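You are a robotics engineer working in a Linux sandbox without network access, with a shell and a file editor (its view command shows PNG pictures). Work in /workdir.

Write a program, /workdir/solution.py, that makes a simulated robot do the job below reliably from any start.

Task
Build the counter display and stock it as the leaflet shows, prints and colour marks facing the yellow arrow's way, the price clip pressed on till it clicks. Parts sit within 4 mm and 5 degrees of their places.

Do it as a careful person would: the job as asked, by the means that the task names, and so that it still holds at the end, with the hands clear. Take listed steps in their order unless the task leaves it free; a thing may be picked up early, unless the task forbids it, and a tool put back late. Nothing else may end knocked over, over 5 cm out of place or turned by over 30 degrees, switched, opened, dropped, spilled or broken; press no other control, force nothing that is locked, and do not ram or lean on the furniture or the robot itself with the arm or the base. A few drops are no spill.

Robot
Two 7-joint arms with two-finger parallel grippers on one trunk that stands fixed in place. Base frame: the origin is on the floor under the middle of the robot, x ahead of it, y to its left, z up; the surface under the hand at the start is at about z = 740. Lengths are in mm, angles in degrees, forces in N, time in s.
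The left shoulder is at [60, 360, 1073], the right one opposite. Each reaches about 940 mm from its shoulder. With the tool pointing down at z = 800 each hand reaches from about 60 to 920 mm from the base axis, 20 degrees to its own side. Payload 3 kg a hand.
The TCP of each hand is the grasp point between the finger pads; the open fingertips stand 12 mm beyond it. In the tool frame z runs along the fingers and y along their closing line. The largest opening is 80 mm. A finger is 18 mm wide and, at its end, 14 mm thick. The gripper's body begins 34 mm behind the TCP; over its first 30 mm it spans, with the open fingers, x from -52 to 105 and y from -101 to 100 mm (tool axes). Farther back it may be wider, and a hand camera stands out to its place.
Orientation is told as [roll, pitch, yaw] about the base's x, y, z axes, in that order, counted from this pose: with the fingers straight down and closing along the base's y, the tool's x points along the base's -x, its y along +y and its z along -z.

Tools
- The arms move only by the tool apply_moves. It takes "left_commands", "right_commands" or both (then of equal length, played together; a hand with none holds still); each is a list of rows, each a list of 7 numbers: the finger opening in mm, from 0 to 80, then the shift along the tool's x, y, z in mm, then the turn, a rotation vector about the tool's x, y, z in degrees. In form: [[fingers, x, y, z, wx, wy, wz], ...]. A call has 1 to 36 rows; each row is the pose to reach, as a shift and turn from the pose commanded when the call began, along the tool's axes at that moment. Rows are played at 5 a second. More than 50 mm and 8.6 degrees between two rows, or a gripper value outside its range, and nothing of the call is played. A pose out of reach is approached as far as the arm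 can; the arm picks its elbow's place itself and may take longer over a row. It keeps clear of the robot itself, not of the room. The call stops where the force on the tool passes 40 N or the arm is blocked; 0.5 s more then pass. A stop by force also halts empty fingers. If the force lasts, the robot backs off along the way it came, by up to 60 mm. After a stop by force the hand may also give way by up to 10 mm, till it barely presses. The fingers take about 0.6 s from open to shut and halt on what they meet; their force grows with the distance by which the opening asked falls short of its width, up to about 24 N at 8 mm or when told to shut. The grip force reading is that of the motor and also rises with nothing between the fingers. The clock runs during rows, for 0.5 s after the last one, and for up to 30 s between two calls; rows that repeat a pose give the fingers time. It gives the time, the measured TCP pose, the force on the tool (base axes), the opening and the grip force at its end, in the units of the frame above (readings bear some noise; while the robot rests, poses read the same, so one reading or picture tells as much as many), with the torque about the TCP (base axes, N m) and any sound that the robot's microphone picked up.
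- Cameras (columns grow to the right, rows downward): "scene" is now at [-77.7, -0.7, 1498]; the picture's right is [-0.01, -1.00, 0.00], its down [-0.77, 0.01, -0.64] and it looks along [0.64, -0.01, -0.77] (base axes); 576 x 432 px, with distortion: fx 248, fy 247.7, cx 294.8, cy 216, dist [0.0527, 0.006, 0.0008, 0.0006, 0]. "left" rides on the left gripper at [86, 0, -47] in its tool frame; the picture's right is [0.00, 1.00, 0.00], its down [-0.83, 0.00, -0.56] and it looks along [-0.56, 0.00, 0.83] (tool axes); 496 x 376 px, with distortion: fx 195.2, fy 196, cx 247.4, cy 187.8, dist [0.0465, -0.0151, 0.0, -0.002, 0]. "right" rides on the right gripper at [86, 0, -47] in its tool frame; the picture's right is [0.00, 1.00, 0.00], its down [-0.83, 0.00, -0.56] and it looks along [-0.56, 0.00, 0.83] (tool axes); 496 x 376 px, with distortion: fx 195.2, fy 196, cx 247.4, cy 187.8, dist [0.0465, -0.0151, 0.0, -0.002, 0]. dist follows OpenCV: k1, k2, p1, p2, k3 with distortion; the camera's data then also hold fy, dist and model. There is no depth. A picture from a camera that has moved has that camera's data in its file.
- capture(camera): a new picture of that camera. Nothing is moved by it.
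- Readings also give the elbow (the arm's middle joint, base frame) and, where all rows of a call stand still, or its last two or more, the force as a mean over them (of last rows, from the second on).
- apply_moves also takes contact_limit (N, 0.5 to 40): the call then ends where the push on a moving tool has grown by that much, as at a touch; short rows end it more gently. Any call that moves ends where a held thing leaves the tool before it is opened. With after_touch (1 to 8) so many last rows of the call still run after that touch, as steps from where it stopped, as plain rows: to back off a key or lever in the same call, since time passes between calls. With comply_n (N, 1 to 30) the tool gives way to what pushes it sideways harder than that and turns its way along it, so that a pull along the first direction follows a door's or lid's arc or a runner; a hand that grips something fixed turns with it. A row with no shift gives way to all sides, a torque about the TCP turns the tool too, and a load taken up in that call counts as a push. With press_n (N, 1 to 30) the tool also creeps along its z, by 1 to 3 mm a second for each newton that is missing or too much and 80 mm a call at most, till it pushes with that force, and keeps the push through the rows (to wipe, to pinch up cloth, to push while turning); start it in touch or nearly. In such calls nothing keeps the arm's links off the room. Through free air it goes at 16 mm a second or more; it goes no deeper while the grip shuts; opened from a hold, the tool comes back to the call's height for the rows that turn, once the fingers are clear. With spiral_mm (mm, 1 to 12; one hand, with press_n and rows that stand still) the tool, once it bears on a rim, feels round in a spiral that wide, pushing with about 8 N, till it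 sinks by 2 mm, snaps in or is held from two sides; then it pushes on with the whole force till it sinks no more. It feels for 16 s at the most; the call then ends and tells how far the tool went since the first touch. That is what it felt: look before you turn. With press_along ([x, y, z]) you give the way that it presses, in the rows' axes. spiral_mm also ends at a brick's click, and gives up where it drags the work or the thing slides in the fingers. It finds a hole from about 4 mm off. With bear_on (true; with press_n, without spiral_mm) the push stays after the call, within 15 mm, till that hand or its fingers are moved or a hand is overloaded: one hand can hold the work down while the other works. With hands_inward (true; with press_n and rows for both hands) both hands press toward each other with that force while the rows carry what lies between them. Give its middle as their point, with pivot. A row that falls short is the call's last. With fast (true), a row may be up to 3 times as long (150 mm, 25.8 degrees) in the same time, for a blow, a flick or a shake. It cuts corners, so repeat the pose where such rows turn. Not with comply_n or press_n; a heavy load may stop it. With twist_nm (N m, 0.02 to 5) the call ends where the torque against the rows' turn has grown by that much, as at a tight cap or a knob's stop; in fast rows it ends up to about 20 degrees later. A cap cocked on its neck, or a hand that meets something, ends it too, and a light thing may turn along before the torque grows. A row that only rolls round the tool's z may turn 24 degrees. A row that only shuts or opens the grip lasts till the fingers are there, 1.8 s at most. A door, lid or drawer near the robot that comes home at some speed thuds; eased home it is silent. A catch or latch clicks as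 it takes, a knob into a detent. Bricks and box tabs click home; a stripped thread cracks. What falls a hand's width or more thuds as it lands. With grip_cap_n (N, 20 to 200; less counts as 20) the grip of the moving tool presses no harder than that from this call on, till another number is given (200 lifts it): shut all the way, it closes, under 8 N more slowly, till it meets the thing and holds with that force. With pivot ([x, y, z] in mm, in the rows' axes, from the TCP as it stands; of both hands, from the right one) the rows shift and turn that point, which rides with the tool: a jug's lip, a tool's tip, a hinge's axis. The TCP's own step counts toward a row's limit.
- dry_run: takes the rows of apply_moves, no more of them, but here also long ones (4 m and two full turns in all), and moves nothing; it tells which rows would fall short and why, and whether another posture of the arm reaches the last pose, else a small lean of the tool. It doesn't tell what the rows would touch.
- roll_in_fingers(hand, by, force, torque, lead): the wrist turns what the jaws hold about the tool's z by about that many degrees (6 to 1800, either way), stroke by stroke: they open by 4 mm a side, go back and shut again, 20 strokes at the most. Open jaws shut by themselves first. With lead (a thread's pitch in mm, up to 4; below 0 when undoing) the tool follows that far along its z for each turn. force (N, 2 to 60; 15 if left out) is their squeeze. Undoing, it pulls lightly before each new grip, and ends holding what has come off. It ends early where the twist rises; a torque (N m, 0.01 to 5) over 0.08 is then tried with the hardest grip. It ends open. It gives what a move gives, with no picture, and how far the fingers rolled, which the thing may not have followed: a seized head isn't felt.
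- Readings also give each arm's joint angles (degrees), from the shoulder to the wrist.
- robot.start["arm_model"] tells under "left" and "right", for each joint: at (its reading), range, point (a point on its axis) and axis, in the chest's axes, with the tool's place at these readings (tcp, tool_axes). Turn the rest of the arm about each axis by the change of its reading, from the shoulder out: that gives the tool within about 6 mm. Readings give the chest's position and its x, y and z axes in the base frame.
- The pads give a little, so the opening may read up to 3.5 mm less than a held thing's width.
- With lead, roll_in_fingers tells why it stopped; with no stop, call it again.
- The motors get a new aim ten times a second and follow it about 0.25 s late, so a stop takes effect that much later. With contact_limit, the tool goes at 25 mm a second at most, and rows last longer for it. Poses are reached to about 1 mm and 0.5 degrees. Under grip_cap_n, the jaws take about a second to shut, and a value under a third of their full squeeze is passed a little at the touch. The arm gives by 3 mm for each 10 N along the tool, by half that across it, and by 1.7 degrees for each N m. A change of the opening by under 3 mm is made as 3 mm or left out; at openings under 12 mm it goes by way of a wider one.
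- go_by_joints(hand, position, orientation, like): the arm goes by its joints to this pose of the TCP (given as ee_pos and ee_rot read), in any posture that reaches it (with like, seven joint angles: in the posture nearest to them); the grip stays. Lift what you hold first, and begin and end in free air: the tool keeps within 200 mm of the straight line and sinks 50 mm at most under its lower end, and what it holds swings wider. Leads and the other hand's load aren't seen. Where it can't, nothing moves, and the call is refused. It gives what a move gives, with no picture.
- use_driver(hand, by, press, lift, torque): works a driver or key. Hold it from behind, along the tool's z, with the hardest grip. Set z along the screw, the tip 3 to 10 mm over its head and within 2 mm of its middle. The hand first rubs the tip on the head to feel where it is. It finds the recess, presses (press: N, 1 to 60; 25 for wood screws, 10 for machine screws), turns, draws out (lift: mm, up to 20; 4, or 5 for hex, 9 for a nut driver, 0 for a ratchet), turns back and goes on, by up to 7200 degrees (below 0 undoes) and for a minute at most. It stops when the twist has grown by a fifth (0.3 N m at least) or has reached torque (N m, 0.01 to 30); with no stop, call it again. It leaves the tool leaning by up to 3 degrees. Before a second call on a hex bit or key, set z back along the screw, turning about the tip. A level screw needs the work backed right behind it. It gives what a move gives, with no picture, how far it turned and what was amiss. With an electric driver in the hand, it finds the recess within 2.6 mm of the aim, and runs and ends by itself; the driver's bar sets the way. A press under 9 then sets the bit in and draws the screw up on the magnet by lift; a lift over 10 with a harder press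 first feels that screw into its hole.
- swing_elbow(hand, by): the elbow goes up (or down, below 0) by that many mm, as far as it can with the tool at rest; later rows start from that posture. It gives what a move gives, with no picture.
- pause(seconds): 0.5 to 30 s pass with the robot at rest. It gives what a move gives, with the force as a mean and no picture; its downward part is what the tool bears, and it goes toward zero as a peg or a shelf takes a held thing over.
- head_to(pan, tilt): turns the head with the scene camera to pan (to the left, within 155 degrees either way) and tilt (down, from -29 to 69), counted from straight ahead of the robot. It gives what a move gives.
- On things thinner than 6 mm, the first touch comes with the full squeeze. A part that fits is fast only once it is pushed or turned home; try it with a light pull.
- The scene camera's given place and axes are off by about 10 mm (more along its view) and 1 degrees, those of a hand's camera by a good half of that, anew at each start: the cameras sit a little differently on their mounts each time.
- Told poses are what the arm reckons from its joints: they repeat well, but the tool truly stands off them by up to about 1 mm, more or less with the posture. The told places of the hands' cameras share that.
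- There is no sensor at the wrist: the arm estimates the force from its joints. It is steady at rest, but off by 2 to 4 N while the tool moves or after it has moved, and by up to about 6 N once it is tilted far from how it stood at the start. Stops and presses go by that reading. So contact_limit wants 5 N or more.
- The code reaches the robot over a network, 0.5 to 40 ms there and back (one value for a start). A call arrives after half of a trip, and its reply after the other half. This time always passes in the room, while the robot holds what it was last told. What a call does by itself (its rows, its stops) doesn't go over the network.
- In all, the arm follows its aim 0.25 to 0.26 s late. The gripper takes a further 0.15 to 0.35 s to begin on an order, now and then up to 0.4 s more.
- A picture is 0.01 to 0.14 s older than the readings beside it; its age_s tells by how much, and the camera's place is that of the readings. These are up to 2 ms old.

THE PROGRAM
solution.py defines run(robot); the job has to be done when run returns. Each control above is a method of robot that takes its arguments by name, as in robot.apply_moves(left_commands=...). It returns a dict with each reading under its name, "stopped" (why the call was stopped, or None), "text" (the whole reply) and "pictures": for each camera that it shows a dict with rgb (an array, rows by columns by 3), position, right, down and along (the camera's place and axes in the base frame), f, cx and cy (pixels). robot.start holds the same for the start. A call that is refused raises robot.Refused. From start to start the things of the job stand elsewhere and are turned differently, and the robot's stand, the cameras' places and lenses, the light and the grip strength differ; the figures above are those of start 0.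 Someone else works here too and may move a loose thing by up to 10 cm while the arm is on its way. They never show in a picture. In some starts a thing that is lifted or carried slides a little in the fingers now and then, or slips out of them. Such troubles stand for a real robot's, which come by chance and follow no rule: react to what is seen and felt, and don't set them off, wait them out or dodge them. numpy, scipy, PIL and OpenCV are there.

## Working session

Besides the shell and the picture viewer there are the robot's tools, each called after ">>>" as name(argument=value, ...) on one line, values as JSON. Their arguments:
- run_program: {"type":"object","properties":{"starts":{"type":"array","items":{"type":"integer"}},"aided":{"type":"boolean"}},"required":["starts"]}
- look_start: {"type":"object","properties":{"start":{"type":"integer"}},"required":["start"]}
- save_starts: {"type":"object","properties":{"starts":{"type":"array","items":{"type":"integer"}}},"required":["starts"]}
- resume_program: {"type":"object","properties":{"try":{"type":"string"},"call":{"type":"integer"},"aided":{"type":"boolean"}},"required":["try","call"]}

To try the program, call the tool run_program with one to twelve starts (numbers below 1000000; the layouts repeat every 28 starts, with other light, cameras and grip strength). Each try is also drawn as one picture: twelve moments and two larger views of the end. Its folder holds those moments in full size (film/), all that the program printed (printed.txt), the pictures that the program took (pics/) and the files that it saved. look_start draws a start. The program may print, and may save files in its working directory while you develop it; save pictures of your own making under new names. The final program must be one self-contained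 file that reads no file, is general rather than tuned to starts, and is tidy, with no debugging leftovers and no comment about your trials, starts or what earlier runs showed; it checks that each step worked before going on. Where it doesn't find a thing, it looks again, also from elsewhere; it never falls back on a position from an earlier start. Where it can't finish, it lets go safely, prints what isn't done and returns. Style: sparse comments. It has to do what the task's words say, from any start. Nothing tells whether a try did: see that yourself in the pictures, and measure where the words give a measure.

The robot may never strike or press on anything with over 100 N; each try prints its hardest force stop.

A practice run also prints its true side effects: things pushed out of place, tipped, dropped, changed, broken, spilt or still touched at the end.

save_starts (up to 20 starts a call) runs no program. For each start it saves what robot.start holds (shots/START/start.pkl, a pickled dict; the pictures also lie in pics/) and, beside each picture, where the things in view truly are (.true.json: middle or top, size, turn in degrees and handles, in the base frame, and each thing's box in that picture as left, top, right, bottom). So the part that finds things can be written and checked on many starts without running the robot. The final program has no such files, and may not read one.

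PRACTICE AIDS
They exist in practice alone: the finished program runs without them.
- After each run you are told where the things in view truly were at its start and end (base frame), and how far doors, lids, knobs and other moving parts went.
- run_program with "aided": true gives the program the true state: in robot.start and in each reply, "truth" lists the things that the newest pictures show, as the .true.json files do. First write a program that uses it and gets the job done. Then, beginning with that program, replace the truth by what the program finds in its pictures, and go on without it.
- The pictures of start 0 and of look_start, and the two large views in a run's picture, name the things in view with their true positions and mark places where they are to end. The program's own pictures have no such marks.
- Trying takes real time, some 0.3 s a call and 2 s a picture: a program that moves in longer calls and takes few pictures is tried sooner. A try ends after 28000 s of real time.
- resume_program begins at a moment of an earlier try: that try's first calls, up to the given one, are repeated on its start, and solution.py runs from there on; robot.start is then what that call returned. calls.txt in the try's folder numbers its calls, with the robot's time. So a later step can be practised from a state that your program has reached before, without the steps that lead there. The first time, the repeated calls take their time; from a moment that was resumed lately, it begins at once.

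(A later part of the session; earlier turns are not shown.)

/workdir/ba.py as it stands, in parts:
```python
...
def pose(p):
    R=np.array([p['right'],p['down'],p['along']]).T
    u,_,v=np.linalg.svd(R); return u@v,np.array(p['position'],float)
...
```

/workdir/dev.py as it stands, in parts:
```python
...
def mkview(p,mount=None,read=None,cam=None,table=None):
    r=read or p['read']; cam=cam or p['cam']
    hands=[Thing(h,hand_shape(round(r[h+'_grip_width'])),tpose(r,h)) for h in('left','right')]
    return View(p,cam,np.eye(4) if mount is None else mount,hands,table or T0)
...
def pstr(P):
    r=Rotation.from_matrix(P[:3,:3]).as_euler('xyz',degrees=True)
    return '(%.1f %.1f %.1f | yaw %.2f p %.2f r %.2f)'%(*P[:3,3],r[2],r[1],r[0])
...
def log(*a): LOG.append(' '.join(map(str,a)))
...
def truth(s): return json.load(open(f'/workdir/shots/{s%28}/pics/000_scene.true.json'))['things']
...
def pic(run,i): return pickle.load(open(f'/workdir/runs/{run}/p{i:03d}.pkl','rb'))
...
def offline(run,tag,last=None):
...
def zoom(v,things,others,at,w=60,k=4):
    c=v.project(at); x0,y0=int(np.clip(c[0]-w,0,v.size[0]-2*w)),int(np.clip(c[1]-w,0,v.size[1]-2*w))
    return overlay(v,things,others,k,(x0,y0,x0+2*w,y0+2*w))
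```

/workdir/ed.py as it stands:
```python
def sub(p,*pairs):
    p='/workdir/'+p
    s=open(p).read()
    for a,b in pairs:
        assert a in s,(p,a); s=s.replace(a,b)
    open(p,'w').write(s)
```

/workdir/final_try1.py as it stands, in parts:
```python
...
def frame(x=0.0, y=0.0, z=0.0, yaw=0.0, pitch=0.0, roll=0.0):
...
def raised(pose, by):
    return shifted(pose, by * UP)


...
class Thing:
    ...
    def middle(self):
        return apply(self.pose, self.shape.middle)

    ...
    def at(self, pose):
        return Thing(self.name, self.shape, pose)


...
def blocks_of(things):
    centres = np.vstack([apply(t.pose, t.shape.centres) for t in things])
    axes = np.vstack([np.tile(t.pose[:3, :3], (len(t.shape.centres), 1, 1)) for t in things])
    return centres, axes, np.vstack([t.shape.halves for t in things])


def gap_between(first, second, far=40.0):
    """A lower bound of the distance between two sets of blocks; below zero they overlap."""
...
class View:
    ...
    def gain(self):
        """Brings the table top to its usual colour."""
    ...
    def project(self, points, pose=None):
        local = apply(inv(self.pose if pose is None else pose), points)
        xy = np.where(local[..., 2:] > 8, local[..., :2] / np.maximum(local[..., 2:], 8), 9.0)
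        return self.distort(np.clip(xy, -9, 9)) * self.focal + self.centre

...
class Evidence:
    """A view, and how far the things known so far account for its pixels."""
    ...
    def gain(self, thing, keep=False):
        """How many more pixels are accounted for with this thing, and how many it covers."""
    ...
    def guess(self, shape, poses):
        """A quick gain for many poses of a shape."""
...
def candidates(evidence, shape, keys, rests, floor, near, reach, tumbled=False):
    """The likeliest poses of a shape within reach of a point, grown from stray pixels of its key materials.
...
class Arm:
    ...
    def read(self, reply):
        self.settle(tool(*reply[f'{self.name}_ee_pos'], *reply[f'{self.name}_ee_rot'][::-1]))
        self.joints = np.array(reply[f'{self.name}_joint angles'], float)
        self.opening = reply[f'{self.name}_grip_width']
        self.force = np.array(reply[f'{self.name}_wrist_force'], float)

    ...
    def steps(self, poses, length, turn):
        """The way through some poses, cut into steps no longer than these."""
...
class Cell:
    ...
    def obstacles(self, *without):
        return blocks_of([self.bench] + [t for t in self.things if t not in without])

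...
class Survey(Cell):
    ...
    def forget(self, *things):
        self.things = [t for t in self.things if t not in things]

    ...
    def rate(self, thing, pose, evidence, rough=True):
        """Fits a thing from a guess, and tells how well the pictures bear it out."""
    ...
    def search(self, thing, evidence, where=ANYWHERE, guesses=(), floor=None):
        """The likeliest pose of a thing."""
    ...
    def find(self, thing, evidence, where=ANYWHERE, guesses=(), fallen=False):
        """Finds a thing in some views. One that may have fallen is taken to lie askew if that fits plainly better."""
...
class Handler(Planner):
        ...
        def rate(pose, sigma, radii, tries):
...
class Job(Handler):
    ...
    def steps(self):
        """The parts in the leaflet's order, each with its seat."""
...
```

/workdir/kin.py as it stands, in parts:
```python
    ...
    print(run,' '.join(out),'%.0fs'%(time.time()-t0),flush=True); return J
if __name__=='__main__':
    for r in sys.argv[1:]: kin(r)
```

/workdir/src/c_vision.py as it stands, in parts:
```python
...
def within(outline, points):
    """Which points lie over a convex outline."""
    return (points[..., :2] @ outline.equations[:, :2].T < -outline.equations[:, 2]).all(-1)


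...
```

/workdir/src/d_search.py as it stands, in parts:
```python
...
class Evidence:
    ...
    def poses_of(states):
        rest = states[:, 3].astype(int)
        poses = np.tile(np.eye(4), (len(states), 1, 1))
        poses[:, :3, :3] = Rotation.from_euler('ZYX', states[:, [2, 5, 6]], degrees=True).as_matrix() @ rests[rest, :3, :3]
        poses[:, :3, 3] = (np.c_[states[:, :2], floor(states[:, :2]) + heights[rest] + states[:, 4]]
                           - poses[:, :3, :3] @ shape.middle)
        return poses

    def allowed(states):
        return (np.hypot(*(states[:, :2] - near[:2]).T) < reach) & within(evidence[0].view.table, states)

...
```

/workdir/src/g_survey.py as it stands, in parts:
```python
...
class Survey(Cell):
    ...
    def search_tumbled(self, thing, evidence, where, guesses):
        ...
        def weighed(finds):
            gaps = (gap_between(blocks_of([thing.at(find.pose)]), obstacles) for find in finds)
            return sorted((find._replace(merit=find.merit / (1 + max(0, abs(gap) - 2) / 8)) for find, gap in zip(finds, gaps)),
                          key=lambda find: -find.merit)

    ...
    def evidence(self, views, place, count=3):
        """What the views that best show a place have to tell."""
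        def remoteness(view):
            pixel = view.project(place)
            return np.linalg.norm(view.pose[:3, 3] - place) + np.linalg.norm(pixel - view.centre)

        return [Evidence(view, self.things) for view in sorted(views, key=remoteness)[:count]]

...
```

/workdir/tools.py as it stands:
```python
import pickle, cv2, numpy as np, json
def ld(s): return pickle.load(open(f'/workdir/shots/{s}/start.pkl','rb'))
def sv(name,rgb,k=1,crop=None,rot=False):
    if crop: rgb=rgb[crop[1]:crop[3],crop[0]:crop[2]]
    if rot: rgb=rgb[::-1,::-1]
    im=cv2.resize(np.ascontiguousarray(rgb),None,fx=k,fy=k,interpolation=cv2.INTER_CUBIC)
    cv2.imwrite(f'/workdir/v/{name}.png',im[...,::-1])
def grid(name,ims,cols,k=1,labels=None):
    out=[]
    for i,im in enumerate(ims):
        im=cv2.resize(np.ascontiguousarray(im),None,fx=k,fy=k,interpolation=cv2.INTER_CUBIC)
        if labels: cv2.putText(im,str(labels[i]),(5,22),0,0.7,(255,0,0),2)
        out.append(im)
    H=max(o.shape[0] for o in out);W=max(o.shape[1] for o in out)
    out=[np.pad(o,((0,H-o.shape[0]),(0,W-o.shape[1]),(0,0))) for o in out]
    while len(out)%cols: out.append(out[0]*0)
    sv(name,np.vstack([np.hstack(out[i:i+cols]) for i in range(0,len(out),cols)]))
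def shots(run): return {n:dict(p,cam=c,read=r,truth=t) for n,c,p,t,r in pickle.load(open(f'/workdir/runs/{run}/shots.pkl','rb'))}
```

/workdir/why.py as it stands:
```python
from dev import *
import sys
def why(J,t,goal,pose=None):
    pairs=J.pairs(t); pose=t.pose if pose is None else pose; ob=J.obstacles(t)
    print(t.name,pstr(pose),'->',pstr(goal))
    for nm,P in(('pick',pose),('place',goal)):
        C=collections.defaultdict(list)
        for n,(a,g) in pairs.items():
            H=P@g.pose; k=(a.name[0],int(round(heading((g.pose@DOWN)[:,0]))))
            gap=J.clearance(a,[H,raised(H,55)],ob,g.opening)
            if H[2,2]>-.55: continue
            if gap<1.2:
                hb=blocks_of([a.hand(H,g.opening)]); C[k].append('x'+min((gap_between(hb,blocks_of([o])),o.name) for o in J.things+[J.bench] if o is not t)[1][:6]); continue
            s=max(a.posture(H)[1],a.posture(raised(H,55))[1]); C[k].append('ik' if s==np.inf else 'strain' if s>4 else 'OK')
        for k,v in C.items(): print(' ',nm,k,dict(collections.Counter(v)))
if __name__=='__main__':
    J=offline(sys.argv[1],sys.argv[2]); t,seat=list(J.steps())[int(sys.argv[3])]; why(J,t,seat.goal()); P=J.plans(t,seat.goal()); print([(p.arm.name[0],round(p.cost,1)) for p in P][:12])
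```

View /workdir/v/a.png

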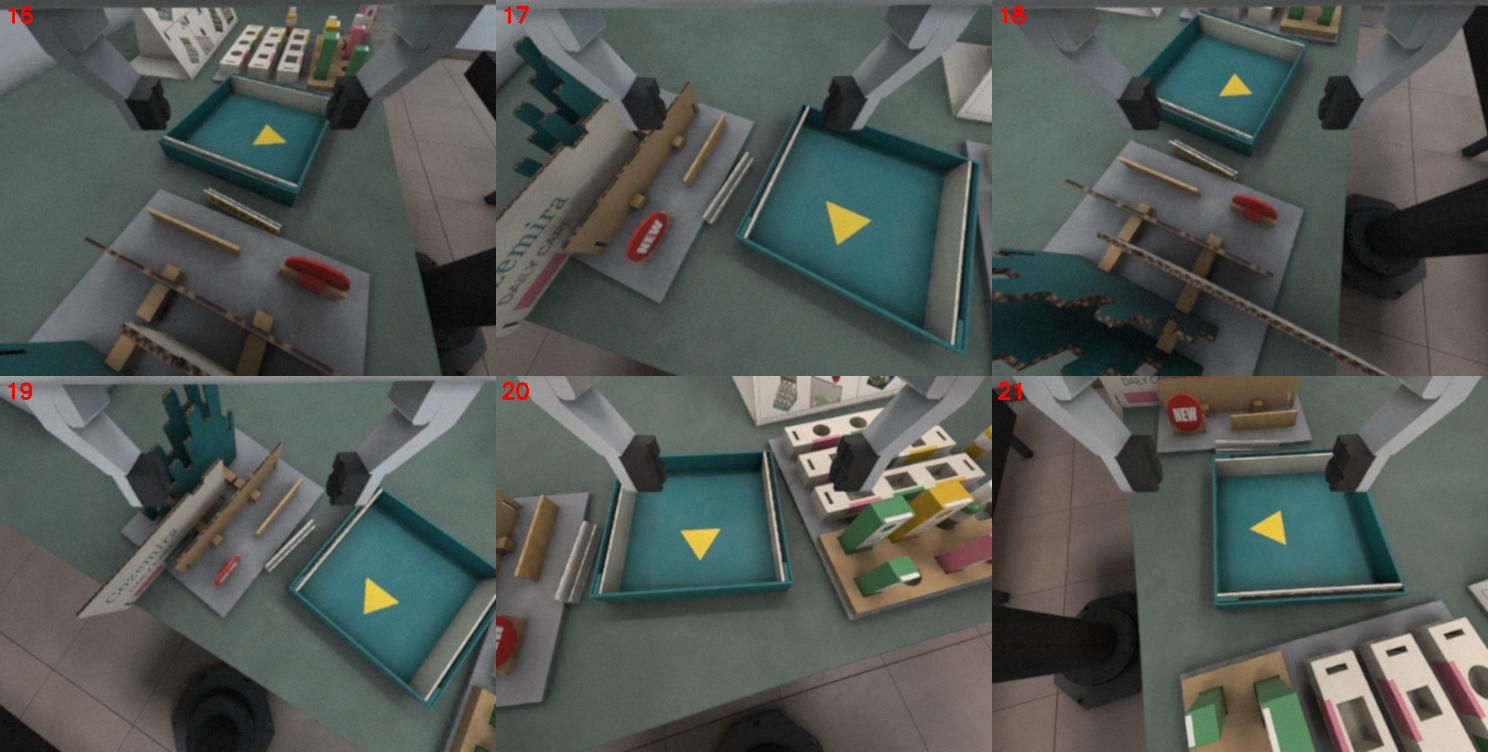

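```bash
cd /workdir && cat src/d_search.py; cat > t35.py <<'E'
from dev import *
import why as W
J=offline('034_start26',6); t,seat=list(J.steps())[6]; W.why(J,t,seat.goal())
print(J.bench.pose[:3,3],pstr(J.tray.pose),J.table.points[J.table.vertices].round())
others=J.obstacles(t)
for y in (66,90,120):
  for yaw in (0,180):
    stop=J.tray.pose@frame(0,y,0,yaw); print(y,yaw,gap_between(blocks_of([t.at(raised(stop,4))]),others), pstr(stop))
E
python t35.py
```

```text
# ---------------------------------------------------------------- finding things

ON_SIDES = [(0, 90), (0, -90), (90, 0), (-90, 0)]


def lying(shape, *turns):
    """The poses in which a shape lies on a level top, for some (pitch, roll)."""
    poses = [frame(0, 0, 0, 0, pitch, roll) for pitch, roll in turns]
    return [raised(pose, -apply(pose, shape.corners)[:, 2].min()) for pose in poses]


def spread_out(points, count):
    """The numbers of about so many points that stand for all of them."""
    middles = kmeans2(points, min(int(count) + 2, len(points)), minit='++', seed=0)[0]
    return np.linalg.norm(points - middles[:, None], axis=2).argmin(1)


@functools.cache
def surface(shape):
    """Points that stand for a shape's outside: place, normal times area, and material."""
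    body = Thing('', shape, frame(0, 0, 9000))
    random = np.random.default_rng(0)
    out = []
    for axis, sign in itertools.product(range(3), (-1, 1)):
        normal = sign * np.eye(3)[axis]
        aims = random.uniform(shape.low, shape.high, (1500, 3)) + 9000 * UP
        eye = body.middle + 8000 * normal
        rays = (aims - eye) / np.linalg.norm(aims - eye, axis=1)[:, None]
        depth, owner, material, _ = cast(eye, rays, [body])
        area = np.delete(shape.high - shape.low, axis).prod() / len(rays)
        for kind in np.unique(material[owner == 0]):
            hits = np.flatnonzero((owner == 0) & (material == kind))
            some = spread_out(aims[hits] * (1 - abs(normal)), np.sqrt(len(hits) * area) * 14 / min(shape.radius, 130))
            some = hits[some]
            out += [np.r_[eye + depth[i] * rays[i] - 9000 * UP, normal * area * len(hits) / len(some), kind]
                    for i in some]
    out = np.array(out)
    return out[:, :3], out[:, 3:6], out[:, 6].astype(int)


def agreement(seen, expected):
    """As likeness, for logarithms of colours, and less forgiving of what is too bright."""
    ratio = seen - expected
    level = ratio.mean(-1)
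    tint = (ratio * ratio).sum(-1) - 3 * level * level
    return np.exp(-tint / 0.045 - (level / np.where(level > 0, 0.55, 0.8)) ** 2)


def logarithm(colours):
    return np.log(np.maximum(colours, 0) + 15).astype(np.float32)


class Evidence:
    """A view, and how far the things known so far account for its pixels."""

    def __init__(self, view, known, stride=2):
        self.view, self.stride, self.eye = view, stride, view.pose[:3, 3]
        self.pixels = np.mgrid[0:view.size[0]:stride, 0:view.size[1]:stride].reshape(2, -1).T
        self.rows = len(range(0, view.size[1], stride))
        self.rays = view.rays(self.pixels)
        self.logs = logarithm(cv2.GaussianBlur(view.image, (0, 0), 0.7))
        self.seen = self.logs[self.pixels[:, 1], self.pixels[:, 0]]
        self.depth, owner, material, facing = cast(self.eye, self.rays, [*known, *view.hands])
        self.known = agreement(self.seen, logarithm(shade(material, facing)))
        self.known[(owner < 0) & ~within(view.table, self.eye + self.rays * self.depth[:, None])] = 0.6
        hands = (material == MATERIAL['hand']).reshape(-1, self.rows).astype(np.uint8)
        self.depth[cv2.dilate(hands, np.ones((5, 5))).ravel() > 0] = 0

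    def gain(self, thing, keep=False):
        """How many more pixels are accounted for with this thing, and how many it covers."""
        index = np.flatnonzero(passes(self.eye, self.rays, thing.bounds))
        depth, owner, material, facing = cast(self.eye, self.rays[index], [thing])
        front = (owner == 0) & (depth < self.depth[index] + 0.5)
        index = index[front]
        fits = agreement(self.seen[index], logarithm(shade(material[front], facing[front])))
        gained = float((fits - self.known[index]).sum())
        if keep:
            self.depth[index], self.known[index] = depth[front], fits
        return np.array([gained, len(index)]) * self.stride ** 2

    def cells(self, pixels):
        pixels = np.clip(np.rint(pixels), 0, self.view.size - 1).astype(int) // self.stride
        return pixels[..., 0] * self.rows + pixels[..., 1]

    def guess(self, shape, poses):
        """A quick gain for many poses of a shape."""
        points, areas, materials = surface(shape)
        turn = poses[:, :3, :3].transpose(0, 2, 1)
        points, areas = points @ turn + poses[:, None, :3, 3], areas @ turn
        to_eye = self.eye - points
        distance = np.linalg.norm(to_eye, axis=2)
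        size = (areas * to_eye).sum(2) / distance ** 3 * self.view.focal.prod()
        pose, point = np.nonzero(size > 0)
        pixels = np.rint(self.view.project(points[pose, point])).astype(int)
        inside = self.view.inside(pixels, 0)
        pose, point, pixels = pose[inside], point[inside], pixels[inside]
        cell = self.cells(pixels)
        areas = areas[pose, point]
        expected = logarithm(shade(materials[point], areas / np.linalg.norm(areas, axis=1)[:, None]))
        gain = agreement(self.logs[pixels[:, 1], pixels[:, 0]], expected) - self.known[cell] - 0.1
        return np.bincount(pose, gain * size[pose, point] * (distance[pose, point] < self.depth[cell] + 6), len(poses))


def table_outline(views):
    """The outline of the large patches of table top that some views show."""
    points = []
    for view in views:
        logs = logarithm(cv2.GaussianBlur(view.image, (0, 0), 1.5))
        bare = agreement(logs, logarithm(PALETTE[MATERIAL['table']])) > 0.7
        _, patch, stats, _ = cv2.connectedComponentsWithStats(
            cv2.morphologyEx(bare.astype(np.uint8), cv2.MORPH_OPEN, np.ones((5, 5))))
        sizes = stats[1:, cv2.CC_STAT_AREA]
        rays = view.rays(np.argwhere(np.r_[False, sizes > 0.15 * sizes.max(initial=0)][patch])[::7, ::-1])
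        rays = rays[rays[:, 2] < -0.25]
        points.append(view.pose[:2, 3] + rays[:, :2] * (TABLE - view.pose[2, 3]) / rays[:, 2:])
    return ConvexHull(np.vstack(points))


def candidates(evidence, shape, keys, rests, floor, near, reach, tumbled=False):
    """The likeliest poses of a shape within reach of a point, grown from stray pixels of its key materials.

    A state holds x, y, yaw, the number of a rest, and for a tumbled thing also lift, pitch and roll."""
    random = np.random.default_rng(1)
    points, _, materials = surface(shape)
    rests = np.array(lying(shape, (0, 0), (180, 0), *ON_SIDES) if tumbled else rests)
    heights = rests[:, 2] @ np.r_[shape.middle, 1]
    seeds, size = 14000 if tumbled else 1500, min(shape.radius, 90)

    def poses_of(states):
        rest = states[:, 3].astype(int)
        poses = np.tile(np.eye(4), (len(states), 1, 1))
        poses[:, :3, :3] = Rotation.from_euler('ZYX', states[:, [2, 5, 6]], degrees=True).as_matrix() @ rests[rest, :3, :3]
        poses[:, :3, 3] = (np.c_[states[:, :2], floor(states[:, :2]) + heights[rest] + states[:, 4]]
                           - poses[:, :3, :3] @ shape.middle)
        return poses

    def allowed(states):
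        return (np.hypot(*(states[:, :2] - near[:2]).T) < reach) & within(evidence[0].view.table, states)

    def scores(states):
        batches = np.array_split(poses_of(states), 1 + len(states) // 2000)
        return np.concatenate([sum(e.guess(shape, poses) for e in evidence) for poses in batches]) - 1e6 * ~allowed(states)

    found = [np.zeros((0, 7))]
    for e, key in itertools.product(evidence, keys):
        colour = logarithm(PALETTE[MATERIAL[key]] * 0.75)
        weight = np.maximum(agreement(e.seen, colour) - e.known - 0.15, 0) * (e.depth > 0) * (e.rays[:, 2] < -0.2)
        if not weight.any():
            continue
        rays = e.rays[random.choice(len(weight), 8 * seeds, p=weight / weight.sum(dtype=float))]
        states = np.c_[np.tile(near[:2], (len(rays), 1)), random.uniform(-180, 180, len(rays)),
                       random.integers(len(rests), size=len(rays)), random.exponential(30 * tumbled, len(rays)),
                       random.normal(0, 20 * tumbled, (len(rays), 2))]
        poses = poses_of(states)
        spots = random.choice(points[materials == MATERIAL[key]], len(rays))
        spots = (poses[:, :3, :3] @ spots[..., None])[..., 0] + poses[:, :3, 3]
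        states[:, :2] += (e.eye + rays * ((spots[:, 2] - e.eye[2]) / rays[:, 2])[:, None] - spots)[:, :2]
        found.append(states[allowed(states)][:seeds // len(evidence)])
    states = np.vstack(found)
    if not len(states):
        return []
    steps = np.array([size * 0.2, size * 0.2, 16, 0, size * 0.2 * tumbled, 14 * tumbled, 14 * tumbled])
    for keep, spread in ((40, 1.0), (30, 0.7), (20, 0.45), (14, 0.3), (12, 0.2), (10, 0.12)):
        for _ in range(1 + 2 * tumbled):
            states = distinct(states, scores(states), size * 0.3, 25, keep * (1 + tumbled))
            trials = np.repeat(states[:, None], 24, 1)
            trials[:, 4:] += random.normal(size=(len(states), 20, 7)) * spread * steps
            trials[:, 1:4, 2] += [90, 180, 270]
            trials[:, 4:7, 3] = random.integers(len(rests), size=(len(states), 3))
            states = trials.reshape(-1, 7)
    return list(poses_of(distinct(states, scores(states), size * 0.3, 25, 5 + 3 * tumbled)))


def distinct(states, scores, shift, turn, count):
    states = states[np.argsort(-scores)]
    out = []
    while len(states) and len(out) < count:
        out.append(states[0])
        step = states - states[0]
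        states = states[(np.hypot(*step[:, :2].T) > shift) | (abs(wrap(step[:, 2])) > turn) | (step[:, 3] != 0)]
    return np.array(out)
cream tier (630.2 -200.9 749.0 | yaw -91.04 p 0.00 r 0.00) -> (728.1 112.6 852.0 | yaw -93.61 p 0.00 r 0.00)
  pick ('l', 0) {'xyellow': 9, 'xgreen ': 12}
  pick ('l', 180) {'xyellow': 11, 'xgreen ': 9, 'xpink c': 1}
  pick ('l', 90) {'xyellow': 3, 'xgreen ': 2, 'ik': 1}
  pick ('l', -90) {'OK': 2, 'xyellow': 1, 'ik': 2, 'xgreen ': 1}
  pick ('r', 0) {'xyellow': 9, 'xgreen ': 12}
  pick ('r', 180) {'xyellow': 11, 'xgreen ': 9, 'xpink c': 1}
  pick ('r', 90) {'xyellow': 3, 'xgreen ': 2, 'OK': 1}
  pick ('r', -90) {'OK': 4, 'xyellow': 1, 'xgreen ': 1}
  place ('l', 0) {'OK': 19, 'xnear w': 1, 'xfar wi': 1}
  place ('l', 180) {'OK': 19, 'xnear w': 1, 'xfar wi': 1}
  place ('l', 90) {'OK': 4, 'xnear w': 1, 'xfar wi': 1}
  place ('l', -90) {'OK': 4, 'xnear w': 1, 'xfar wi': 1}
  place ('r', 0) {'ik': 10, 'OK': 9, 'xnear w': 1, 'xfar wi': 1}
  place ('r', 180) {'ik': 14, 'OK': 5, 'xnear w': 1, 'xfar wi': 1}
  place ('r', 90) {'ik': 2, 'xnear w': 1, 'OK': 2, 'xfar wi': 1}
  place ('r', -90) {'ik': 2, 'xnear w': 1, 'OK': 2, 'xfar wi': 1}
[ 401.35 -200.83  740.  ] (629.4 -200.8 749.0 | yaw -91.06 p 0.00 r 0.00) [[1287.  845.]
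 [1273.  987.]
 [ 605.  993.]
 [ 457.  992.]
 [ 450.  974.]
 [ 443.  956.]
 [ 439.  920.]
 [ 432.  628.]
 [ 424. -278.]
 [ 424. -292.]
 [ 435. -756.]
 [ 454. -768.]
 [ 470. -774.]
 [ 504. -789.]
 [ 506. -790.]
 [ 537. -803.]
 [ 965. -794.]
 [ 995. -791.]
 [1253. -275.]
 [1264.    3.]]
66 0 4.0 (695.3 -202.1 749.0 | yaw -91.06 p 0.00 r 0.00)
66 180 4.0 (695.3 -202.1 749.0 | yaw 88.94 p 0.00 r 0.00)
90 0 4.0 (719.3 -202.5 749.0 | yaw -91.06 p 0.00 r 0.00)
90 180 4.0 (719.3 -202.5 749.0 | yaw 88.94 p 0.00 r 0.00)
120 0 4.0 (749.3 -203.1 749.0 | yaw -91.06 p 0.00 r 0.00)
120 180 4.0 (749.3 -203.1 749.0 | yaw 88.94 p 0.00 r 0.00)
```

```bash
cd /workdir && for d in runs/0[0-3]*; do [ -f $d/log.txt ] || continue; if grep -q DROP $d/log.txt; then continue; fi; n=$(grep -c "== step" $d/log.txt); l=$(grep -E "MOVED|left the fingers" $d/log.txt | cut -c1-70 | sort | uniq -c | tr '\n' ';' | tr -s ' '); [ $n -gt 8 ] && echo "$(basename $d) $n $l"; done; grep -h "set down" runs/0[23]*/log.txt | awk '{print $NF}' | sort -n | tr '\n' ' '; grep -n "def within" -A4 src/*.py
```

```text
024_start0 9 
025_start1 10 
025_start17 19 
026_start2 19 
026_start6 18 
028_start10 9 
028_start14 19 
028_start23 19  1 MOVED the serum tier has left the fingers;
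028_start3 19 
028_start7 19 
029_start11 16 
029_start12 19 
029_start13 19 
029_start15 19  1 MOVED the clip is not where it was; 1 MOVED the yellow cream has left the fingers;
029_start16 19 
029_start8 19  1 MOVED the lip balm tier is not where it was;
030_start28 19 
030_start29 18  1 MOVED the topper is not where it was;
030_start32 19  1 MOVED the clip is not where it was;
030_start34 19 
030_start37 19 
033_start18 14  1 MOVED the pink lip balm has left the fingers;
033_start19 19 
033_start20 19 
033_start21 19  1 MOVED the yellow serum has left the fingers;
033_start22 19  1 MOVED the topper could not be reached by the fingers;
033_start24 19 
033_start25 19  1 MOVED the header could not be reached by the fingers;
-4.0 -2.3 -2.1 -1.7 -0.9 -0.8 -0.8 -0.8 -0.5 -0.4 -0.4 -0.4 -0.2 -0.2 -0.2 -0.2 -0.1 -0.1 -0.1 -0.1 -0.1 -0.0 -0.0 -0.0 -0.0 -0.0 0.0 0.0 0.0 0.1 0.1 0.1 0.1 0.1 0.1 0.3 0.3 0.3 0.4 0.4 0.5 0.5 0.5 0.6 0.8 0.8 1.1 1.7 11.8 src/c_vision.py:13:def within(outline, points):
src/c_vision.py-14-    """Which points lie over a convex outline."""
src/c_vision.py-15-    return (points[..., :2] @ outline.equations[:, :2].T < -outline.equations[:, 2]).all(-1)
src/c_vision.py-16-
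src/c_vision.py-17-
```

```bash
cd /workdir && cat > t35.py <<'E'
from dev import *
J=offline('034_start5',1); t=J.clip; J.forget(t)
V=[mkview(p,getattr(J,p['cam']).mount,table=J.table) for p in (pic('034_start5',i) for i in (16,17,18,19,20,21))]
ev=[Evidence(v,J.things) for v in V[:2]]
t.askew=True; best=[]
for dy in range(-10,25,6):
  for yaw in (0,180):
    for roll in (180,160,200):
        P=frame(660,140+dy,741,-8.4+yaw,0,roll)
        f=J.rate(t,P,ev); best.append(f)
best.sort(key=lambda f:-f.merit)
for f in best[:5]: print(np.round(f[:3],2),pstr(f.pose))
t.pose=best[0].pose
grid('a',[zoom(v,[t],J.things,t.middle,60,4) for v in V],3,1)
t0=time.time()
C=candidates(ev,t.shape,t.keys,t.rests,J.floor,np.array([647,127.]),230,True); print(time.time()-t0)
for c in C: print(pstr(c),sum(e.guess(t.shape,c[None]) for e in ev))
print('true',sum(e.guess(t.shape,t.pose[None]) for e in ev),[e.gain(t) for e in ev])
E
python t35.py; grep -n "def clip_shape" -A10 src/b_models.py; grep -n "PALETTE" -B3 -A8 src/a_geom.py src/b_models.py | head -50
```

```text
[1766.35    0.23    0.69] (651.0 148.7 740.6 | yaw -15.39 p -0.16 r 173.92)
[1379.95    0.16    0.64] (651.3 151.3 745.7 | yaw -15.42 p -0.36 r 174.86)
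[1094.86    0.17    0.58] (660.8 145.6 740.7 | yaw -15.39 p -0.03 r 172.97)
[1053.01    0.22    0.64] (651.3 150.3 742.2 | yaw -15.44 p -0.31 r 176.55)
[1046.58    0.17    0.57] (661.9 145.3 740.7 | yaw -15.38 p -0.07 r 173.00)
1.8262944221496582
(558.2 110.7 991.3 | yaw -50.60 p 81.75 r 149.28) [16751.53]
(579.4 256.4 927.5 | yaw 173.17 p 54.83 r -176.42) [10752.4]
(558.3 263.4 987.3 | yaw -34.87 p 32.43 r 114.19) [9397.52]
(557.7 253.6 990.2 | yaw -174.70 p -22.60 r 79.18) [7955.39]
(558.7 274.1 993.4 | yaw 163.73 p -28.08 r 35.93) [7297.23]
(572.4 229.3 1003.3 | yaw 30.44 p 41.18 r 39.05) [7248.01]
(573.3 88.5 1005.9 | yaw 6.04 p 85.55 r -1.63) [5587.76]
(555.9 238.2 990.8 | yaw -158.95 p -46.96 r 161.75) [4873.6]
true [140.43] [array([229.23, 928.  ]), array([ 215.95, 1024.  ])]
63:def clip_shape(w=55.0, face=-5.3, back=5.3, plate=3.1, lip=3.1, roof=3.0, drop=23.0, short=14.5):
64-    return Shape([box(-w, w, face, face + plate, -drop, 0, 'clip'), box(-w, w, face + plate, back - lip, -roof, 0, 'clip'),
65-                  box(-w, w, back - lip, back, -short, 0, 'clip'),
66-                  decal(rectangle(2 - w, w - 2, 2 - drop, -2), 1, face, 'price'),
67-                  *(decal(rectangle(x - 1.1, x + 1.1, -16, -8), 1, face, 'ink', 2) for x in (-32.8, -26.0, 12.6, 24.2))])
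68-
69-
70-def tier_shape(kind, w=123.0, d=23.0, h=26.0, play=0.8, mark=24.0, band=-17.3, slot=3.0, long=11.0):
71-    width, depth, _ = SIZES[kind]
72-    parts = [box(-w, w, -d, d, 0, h, 'white')]
73-    parts += [decal(rectangle(x - slot, x + slot, -long, long), 2, h, 'hollow') for x in (-SIDE, SIDE)]
src/a_geom.py-102-    'slot': (28, 36, 34), 'clip': (175, 185, 178), 'price': (195, 183, 75), 'paper': (215, 225, 213),
src/a_geom.py-103-    'hand': (90, 100, 100), 'label': (220, 232, 218), 'letters': (200, 165, 158), 'ink': (62, 58, 24)}
src/a_geom.py-104-MATERIAL = {name: i for i, name in enumerate(COLOURS)}
src/a_geom.py:105:PALETTE = np.array(list(COLOURS.values()), np.float32)
src/a_geom.py-106-
src/a_geom.py-107-
src/a_geom.py-108-class Prism:
src/a_geom.py-109-    """A convex outline drawn out along one axis."""
src/a_geom.py-110-
src/a_geom.py-111-    def __init__(self, outline, axis, low, high, material, rim=None):
src/a_geom.py-112-        outline = np.array(outline, float)
src/a_geom.py-113-        count = len(outline)
```

View /workdir/v/a.png

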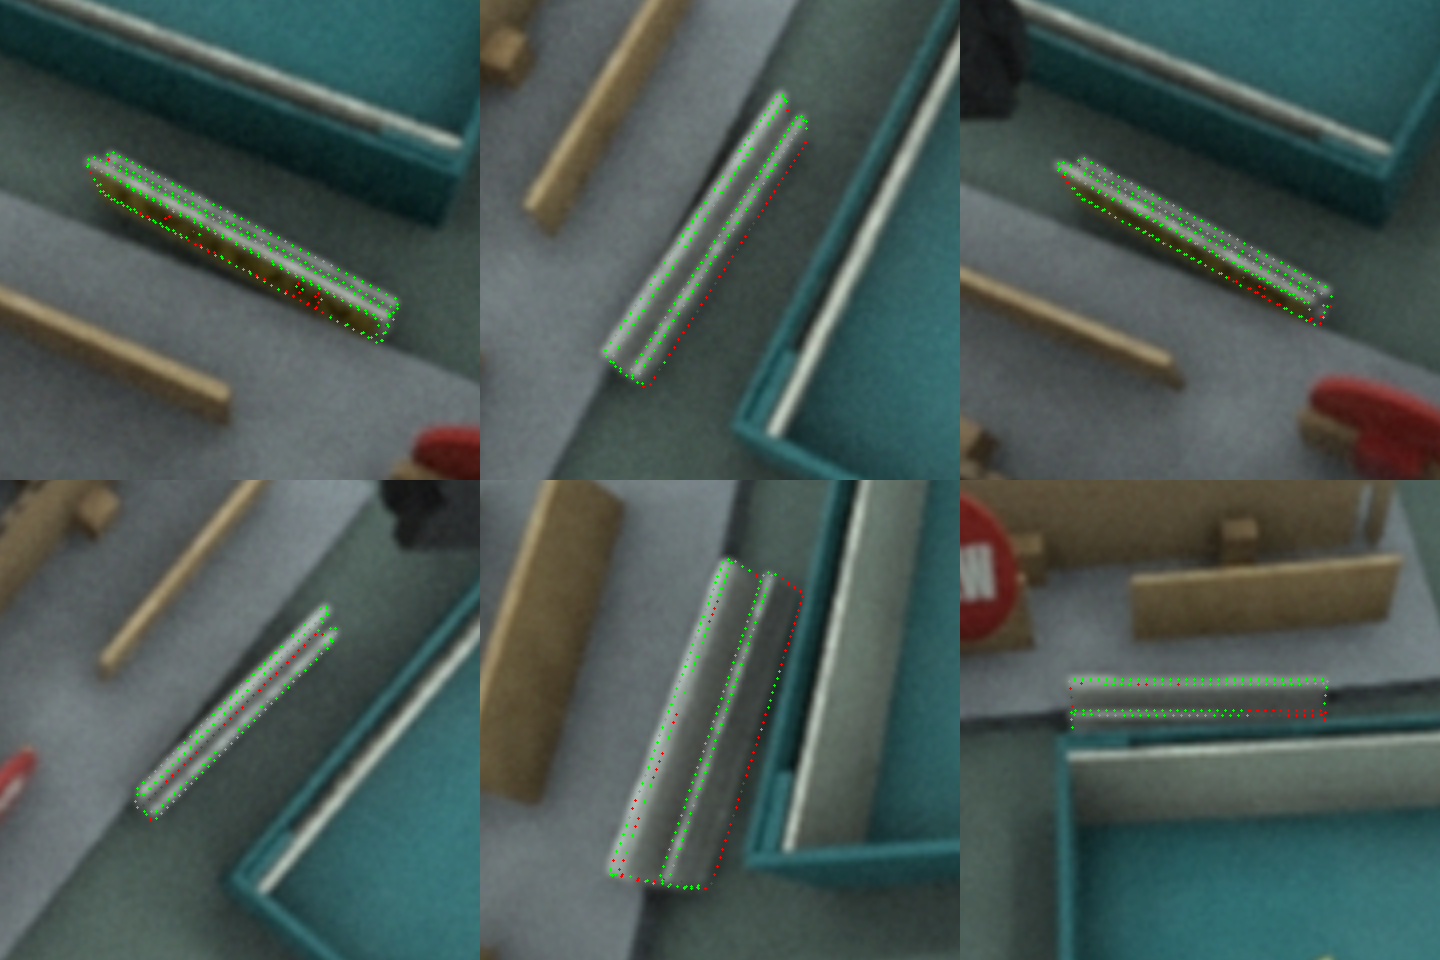

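```bash
cd /workdir && cat > fallen.py <<'E'
from dev import *
import re,sys
def cases():
    out=[]
    for d in sorted(glob.glob('runs/0[2-9]*')):
        try: L=open(d+'/log.txt').read().split('\n')
        except: continue
        step=None
        for i,l in enumerate(L):
            if l.startswith('== step'): step=int(l.split()[2])
            m=re.search(r'MOVED the (.*) has left',l)
            if m and step is not None and glob.glob(f'{d}/state_{step}.pkl'):
                P=[]; tr=None
                for k in L[i+1:]:
                    if '-> p' in k: P.append(int(k.split('-> p')[1]))
                    if k.startswith('  found '+m.group(1)): tr=k
                    if k.startswith(('  plan','FAIL','== step')): break
                if tr:
                    v=[float(x) for x in re.findall(r'-?[\d.]+',tr[tr.index('('):])]; tr=frame(*v)
                if d.endswith('034_start5') and m.group(1)=='clip': tr=frame(651,148.7,740.6,-15.4,0,174)
                if len(P)>1: out.append((d.split('/')[1],step,m.group(1),P[:2],tr))
    return out
def one(c):
    run,step,name,P,tr=c
    J=offline(run,step); t=J.part[name]; J.forget(t)
    V=[mkview(p,getattr(J,p['cam']).mount,table=J.table) for p in (pic(run,i) for i in P)]
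    ev=[Evidence(v,J.things) for v in V]
    e=V[0].pose; at=(e[:3,3]+e[:3,2]*(760-e[2,3])/e[2,2])[:2]
    t0=time.time(); ok=J.find(t,ev,(at,230),fallen=True)
    return '%s %-16s %s %s %.0fs'%(run,name,'none' if not ok else 'merit %5d %s z%.0f'%(t.merit,'askew' if t.askew else '     ',t.middle[2]),'?' if tr is None else 'true z%.0f d%.0f'%(t.at(tr).middle[2],np.linalg.norm(t.at(tr).middle[:2]-at))+('' if not ok else ' err %.0f'%np.linalg.norm(t.middle-t.at(tr).middle)),time.time()-t0)
if __name__=='__main__':
    from multiprocessing import Pool
    with Pool(2) as p:
        for r in p.imap(one,cases()): print(r,flush=True)
E
OMP_NUM_THREADS=1 python fallen.py 2>&1 | tee o1.txt
```

```text
028_start23 serum tier       merit 12923       z762 true z762 d4 err 1 3s
029_start15 yellow cream     merit  1544       z791 true z791 d6 err 0 2s
030_start33 clip             merit  2685 askew z767 true z745 d372 err 418 3s
033_start18 pink lip balm    merit  2555 askew z753 true z754 d63 err 2 2s
033_start21 yellow serum     merit   481 askew z800 true z801 d29 err 1 2s
034_start10 clip             merit  2998       z745 true z745 d6 err 0 3s
034_start10 pink cream       merit  2763       z791 true z791 d5 err 0 2s
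034_start10 green cream      merit  2249       z791 true z791 d9 err 1 2s
034_start10 yellow cream     merit  1770       z762 true z762 d47 err 1 2s
034_start10 green serum      merit   865       z788 true z788 d9 err 1 2s
034_start10 yellow serum     none true z788 d5 2s
034_start10 green lip balm   merit  1324 askew z780 true z781 d14 err 1 2s
034_start10 pink lip balm    merit  1092       z785 true z785 d10 err 1 2s
034_start10 pink serum       merit   754       z788 true z788 d7 err 1 2s
034_start10 yellow lip balm  merit   265       z776 true z776 d10 err 0 2s
034_start10 topper           merit  1490 askew z746 true z746 d56 err 1 2s
034_start26 clip             merit  2056       z754 true z754 d4 err 1 3s
034_start27 clip             merit  2386       z748 true z748 d23 err 0 3s
034_start27 pink cream       merit  3802 askew z778 true z779 d58 err 1 2s
034_start27 green cream      merit  2552       z791 true z791 d11 err 0 2s
034_start27 yellow cream     merit  2892 askew z773 true z774 d36 err 1 2s
034_start27 pink serum       merit   336       z763 true z1002 d345 err 445 2s
034_start27 green serum      merit  1305       z788 true z788 d10 err 0 2s
034_start27 yellow serum     merit  1535       z754 true z754 d11 err 1 2s
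034_start27 yellow serum     merit  1411       z754 true z754 d11 err 1 2s
034_start27 pink lip balm    merit  1878 askew z774 true z772 d11 err 2 2s
034_start27 green lip balm   merit  1553       z776 true z776 d10 err 1 2s
034_start27 yellow lip balm  merit  1477       z751 true z751 d11 err 0 2s
034_start27 topper           merit   447 askew z784 true z785 d11 err 1 2s
034_start5 clip             none true z752 d30 3s
034_start5 green serum      none ? 2s
```

```bash
cd /workdir && cp -r src src_bak2 && python - <<'E'
from ed import sub
sub('src/c_vision.py',('''def within(outline, points):
    """Which points lie over a convex outline."""
    return (points[..., :2] @ outline.equations[:, :2].T < -outline.equations[:, 2]).all(-1)''','''def within(outline, points, margin=0):
    """Which points lie over a convex outline, at least so far from its rim."""
    return (points[..., :2] @ outline.equations[:, :2].T < -outline.equations[:, 2] - margin).all(-1)'''))
sub('src/d_search.py',('''        return (np.hypot(*(states[:, :2] - near[:2]).T) < reach) & within(evidence[0].view.table, states)
''','''        close = (np.hypot(*(states[:, :2] - near[:2]).T) < reach) & (states[:, 4] < 110)
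        return close & within(evidence[0].view.table, states, 14)
'''),
('''        return np.concatenate([sum(e.guess(shape, poses) for e in evidence) for poses in batches]) - 1e6 * ~allowed(states)
''','''        gains = np.concatenate([sum(e.guess(shape, poses) for e in evidence) for poses in batches])
        return gains * np.exp(-abs(states[:, 4]) / 70) - 1e6 * ~allowed(states)
'''),
('''        poses = poses_of(states)
        spots = random''','''        states[::3, 4:] = 0
        poses = poses_of(states)
        spots = random'''))
sub('src/g_survey.py',('''            return sorted((find._replace(merit=find.merit / (1 + max(0, abs(gap) - 2) / 8)) for find, gap in zip(finds, gaps)),
                          key=lambda find: -find.merit)''','''            return sorted((find._replace(merit=find.merit * np.clip(1.12 - abs(gap) / 18, 0, 1))
                           for find, gap in zip(finds, gaps)), key=lambda find: -find.merit)'''))
E
OMP_NUM_THREADS=1 python fallen.py 2>&1 | tee o2.txt
```

```text
028_start23 serum tier       merit 12923       z762 true z762 d4 err 1 2s
029_start15 yellow cream     merit  1544       z791 true z791 d6 err 0 2s
030_start33 clip             merit  2679 askew z767 true z745 d372 err 418 3s
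033_start18 pink lip balm    merit  2575 askew z753 true z754 d63 err 2 2s
033_start21 yellow serum     merit   514 askew z800 true z801 d29 err 1 2s
034_start10 clip             merit  2998       z745 true z745 d6 err 0 3s
034_start10 pink cream       merit  2763       z791 true z791 d5 err 0 2s
034_start10 green cream      merit  2249       z791 true z791 d9 err 1 2s
034_start10 yellow cream     merit  1770       z762 true z762 d47 err 1 2s
034_start10 green serum      merit   865       z788 true z788 d9 err 1 2s
034_start10 yellow serum     none true z788 d5 2s
034_start10 green lip balm   merit  1323 askew z780 true z781 d14 err 1 2s
034_start10 pink lip balm    merit  1092       z785 true z785 d10 err 1 2s
034_start10 pink serum       merit   754       z788 true z788 d7 err 1 2s
034_start10 yellow lip balm  merit   265       z776 true z776 d10 err 0 2s
034_start10 topper           merit  1493 askew z746 true z746 d56 err 1 2s
034_start26 clip             merit  2056       z754 true z754 d4 err 1 3s
034_start27 clip             merit  2386       z748 true z748 d23 err 0 3s
034_start27 pink cream       merit  3804 askew z778 true z779 d58 err 1 2s
034_start27 green cream      merit  2552       z791 true z791 d11 err 0 2s
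034_start27 yellow cream     merit  2942 askew z773 true z774 d36 err 1 2s
034_start27 pink serum       merit   336       z763 true z1002 d345 err 445 2s
034_start27 green serum      merit  1305       z788 true z788 d10 err 0 2s
034_start27 yellow serum     merit  1535       z754 true z754 d11 err 1 2s
034_start27 yellow serum     merit  1411       z754 true z754 d11 err 1 2s
034_start27 pink lip balm    merit  1789 askew z774 true z772 d11 err 2 2s
034_start27 green lip balm   merit  1553       z776 true z776 d10 err 1 2s
034_start27 yellow lip balm  merit  1477       z751 true z751 d11 err 0 2s
034_start27 topper           merit   549 askew z784 true z785 d11 err 1 2s
034_start5 clip             none true z752 d30 3s
034_start5 green serum      none ? 2s
```

```bash
cd /workdir && cat > t35.py <<'E'
from dev import *
J=offline('034_start5',0); J2=offline('034_start5',1); J.header.pose=J2.header.pose; t=J.clip; J.forget(t)
V=[mkview(p,getattr(J,p['cam']).mount,table=J.table) for p in (pic('034_start5',i) for i in (16,17))]
ev=[Evidence(v,J.things) for v in V]
t.askew=True; T=frame(651,148.7,740.6,-15.4,0,174)
C=candidates(ev,t.shape,t.keys,t.rests,J.floor,np.array([647,127.]),230,True)
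for c in C: print(pstr(c),sum(e.guess(t.shape,c[None]) for e in ev),np.round(J.rate(t,c,ev)[:3],2))
print('true',sum(e.guess(t.shape,T[None]) for e in ev),[e.gain(t.at(T)) for e in ev])
ims=[]
for e in ev:
    ims+=[e.view.image.clip(0,255).astype('u1'),np.repeat(cv2.resize((e.known.reshape(-1,e.rows).T*255).astype('u1'),None,fx=2,fy=2)[...,None],3,2)]
grid('a',[i[::-1,::-1] for i in ims],2,1)
E
python t35.py
```

```text
(456.1 105.7 788.8 | yaw 126.77 p 36.39 r 162.57) [333.19] [325.01   0.35   0.24]
(451.3 125.0 805.2 | yaw -58.31 p -40.19 r 14.32) [324.54] [9.32 0.33 0.01]
(434.5 107.7 805.7 | yaw -59.44 p -28.80 r 19.70) [314.58] [0.   0.35 0.  ]
(433.0 130.1 801.9 | yaw -62.59 p -58.71 r 19.41) [313.25] [91.08  0.36  0.08]
(450.5 122.1 787.0 | yaw 131.42 p 43.13 r 161.47) [307.22] [59.56  0.34  0.06]
(453.0 82.5 785.9 | yaw 125.15 p 32.35 r 164.46) [306.95] [40.85  0.36  0.04]
(445.2 105.9 789.0 | yaw 105.85 p 53.84 r 165.16) [306.83] [0.   0.36 0.  ]
(438.3 95.4 785.4 | yaw 131.75 p 31.96 r 163.72) [305.16] [87.13  0.38  0.07]
true [138.06] [array([231.12, 932.  ]), array([ 217.61, 1028.  ])]
```

View /workdir/v/a.png

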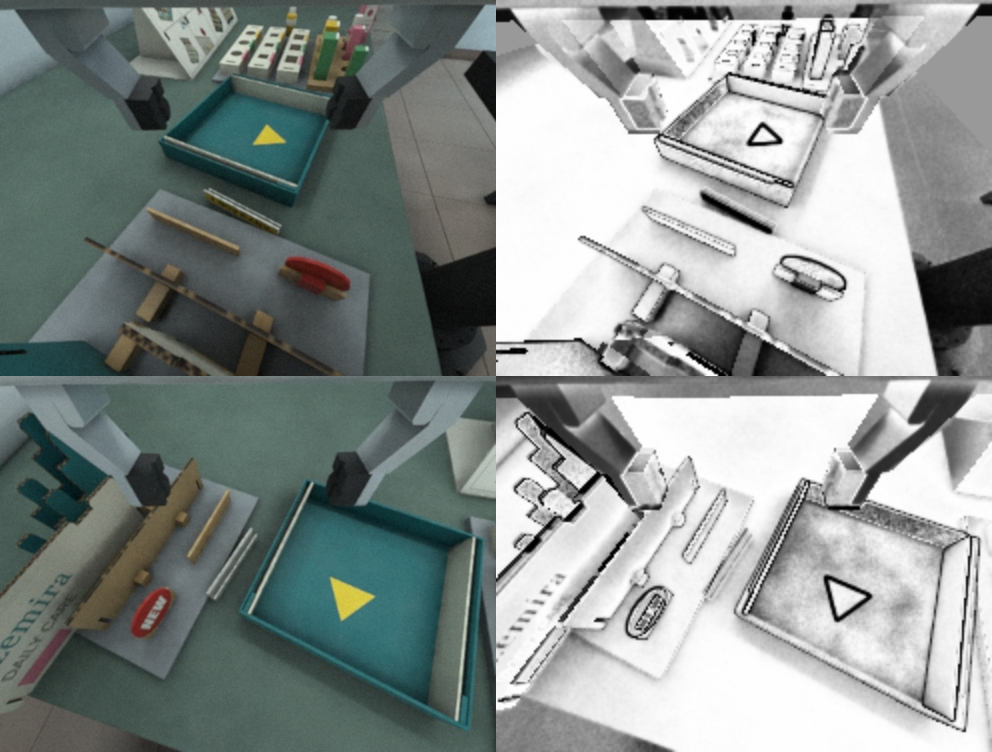

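```bash
cd /workdir && python - <<'E'
from dev import *
for s in range(28):
    try: T=truth(s)
    except Exception as e: continue
    tr=[t for t in T if 'tray' in t['name'] or 'stock' in t['name']]
    print(s,[(t['name'][:10],round(t['centre'][0])) for t in sorted(T,key=lambda t:t['centre'][0])[:2]],[(t['name'][:10],round(t['centre'][0])) for t in tr],end=' | ')
print()
for d in sorted(glob.glob('runs/03[0-4]*')):
    try: J=offline(d.split('/')[1],0)
    except: continue
    P=J.table.points[J.table.vertices]; ys=np.array([-300,0,300.]); xs=[next(x for x in range(150,700) if within(J.table,np.array([x,y]))) for y in ys]
    print(d[5:],(np.array(xs)-J.tray.pose[0,3]).round(),'things',round(min(t.middle[0] for t in J.things)-J.tray.pose[0,3]))
E
```

```text
0 [('lip balm c', 368), ('lip balm c', 368)] [] | 1 [('lip balm c', 304), ('lip balm c', 310)] [] | 2 [('lip balm c', 307), ('serum bott', 308)] [] | 3 [('cream cart', 289), ('lip balm c', 318)] [] | 4 [('lip balm c', 418), ('lip balm c', 418)] [] | 5 [('cream cart', 484), ('lip balm c', 518)] [] | 6 [('lip balm c', 443), ('lip balm c', 451)] [] | 7 [('lip balm c', 258), ('serum bott', 258)] [] | 8 [('lip balm c', 409), ('lip balm c', 410)] [] | 9 [('lip balm c', 268), ('lip balm c', 268)] [] | 10 [('lip balm c', 234), ('lip balm c', 275)] [] | 11 [('lip balm c', 318), ('lip balm c', 318)] [] | 12 [('lip balm c', 345), ('lip balm c', 368)] [] | 13 [('lip balm c', 402), ('serum bott', 403)] [] | 14 [('lip balm c', 318), ('lip balm c', 318)] [] | 15 [('lip balm c', 230), ('cream cart', 268)] [] | 16 [('serum bott', 354), ('lip balm c', 356)] [] | 17 [('lip balm c', 354), ('lip balm c', 366)] [] | 18 [('lip balm c', 277), ('lip balm c', 338)] [] | 19 [('lip balm c', 359), ('lip balm c', 368)] [] | 20 [('lip balm c',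 268), ('lip balm c', 268)] [] | 21 [('lip balm c', 320), ('serum bott', 320)] [] | 22 [('lip balm c', 468), ('lip balm c', 468)] [] | 23 [('serum bott', 267), ('lip balm c', 268)] [] | 24 [('lip balm c', 298), ('lip balm c', 318)] [] | 25 [('lip balm c', 302), ('lip balm c', 305)] [] | 26 [('lip balm c', 495), ('serum bott', 502)] [] | 27 [('lip balm c', 368), ('lip balm c', 368)] [] | 
030_start11 [-223. -224. -217.] things -127
030_start28 [-328. -345. -345.] things -127
030_start29 [-209. -218. -211.] things -133
030_start32 [-204. -206. -204.] things -127
030_start33 [-218. -218. -217.] things -162
030_start34 [-204. -206. -206.] things -143
030_start37 [-199. -200. -201.] things -127
030_start38 [-252. -252. -252.] things -168
033_start18 [-315. -315. -315.] things -188
033_start19 [-197. -200. -201.] things -136
033_start20 [-245. -245. -245.] things -160
033_start21 [-214. -229. -227.] things -128
033_start22 [-207. -212. -216.] things -162
033_start24 [-213. -227. -222.] things -147
033_start25 [-200. -210. -202.] things -130
034_start10 [-205. -206. -206.] things -168
034_start26 [-204. -202. -200.] things -134
034_start27 [-210. -218. -225.] things -127
034_start5 [-303. -365. -428.] things -162
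```

```bash
cd /workdir && python - <<'E'
from dev import *
ims=[]
for run in ('034_start5','030_start11','033_start20','033_start18','030_start38','030_start28'):
    J=offline(run,0); p=pic(run,1); v=mkview(p,getattr(J,p['cam']).mount)
    tx,ty=J.tray.pose[:2,3]
    g=np.mgrid[tx-100:tx-300:-1,ty+200:ty-200:-1].transpose(1,2,0); P=np.dstack([g,np.full(g.shape[:2],740.)])
    px=v.project(P.reshape(-1,3)).reshape(*g.shape).astype('f4')
    im=cv2.remap(v.image.clip(0,255).astype('u1'),px[...,0],px[...,1],cv2.INTER_LINEAR); im[100,::4]=(255,0,0); im[128,::4]=(255,255,0); ims.append(im)
grid('a',ims,3,1)
E
```

```text
(no output)
```

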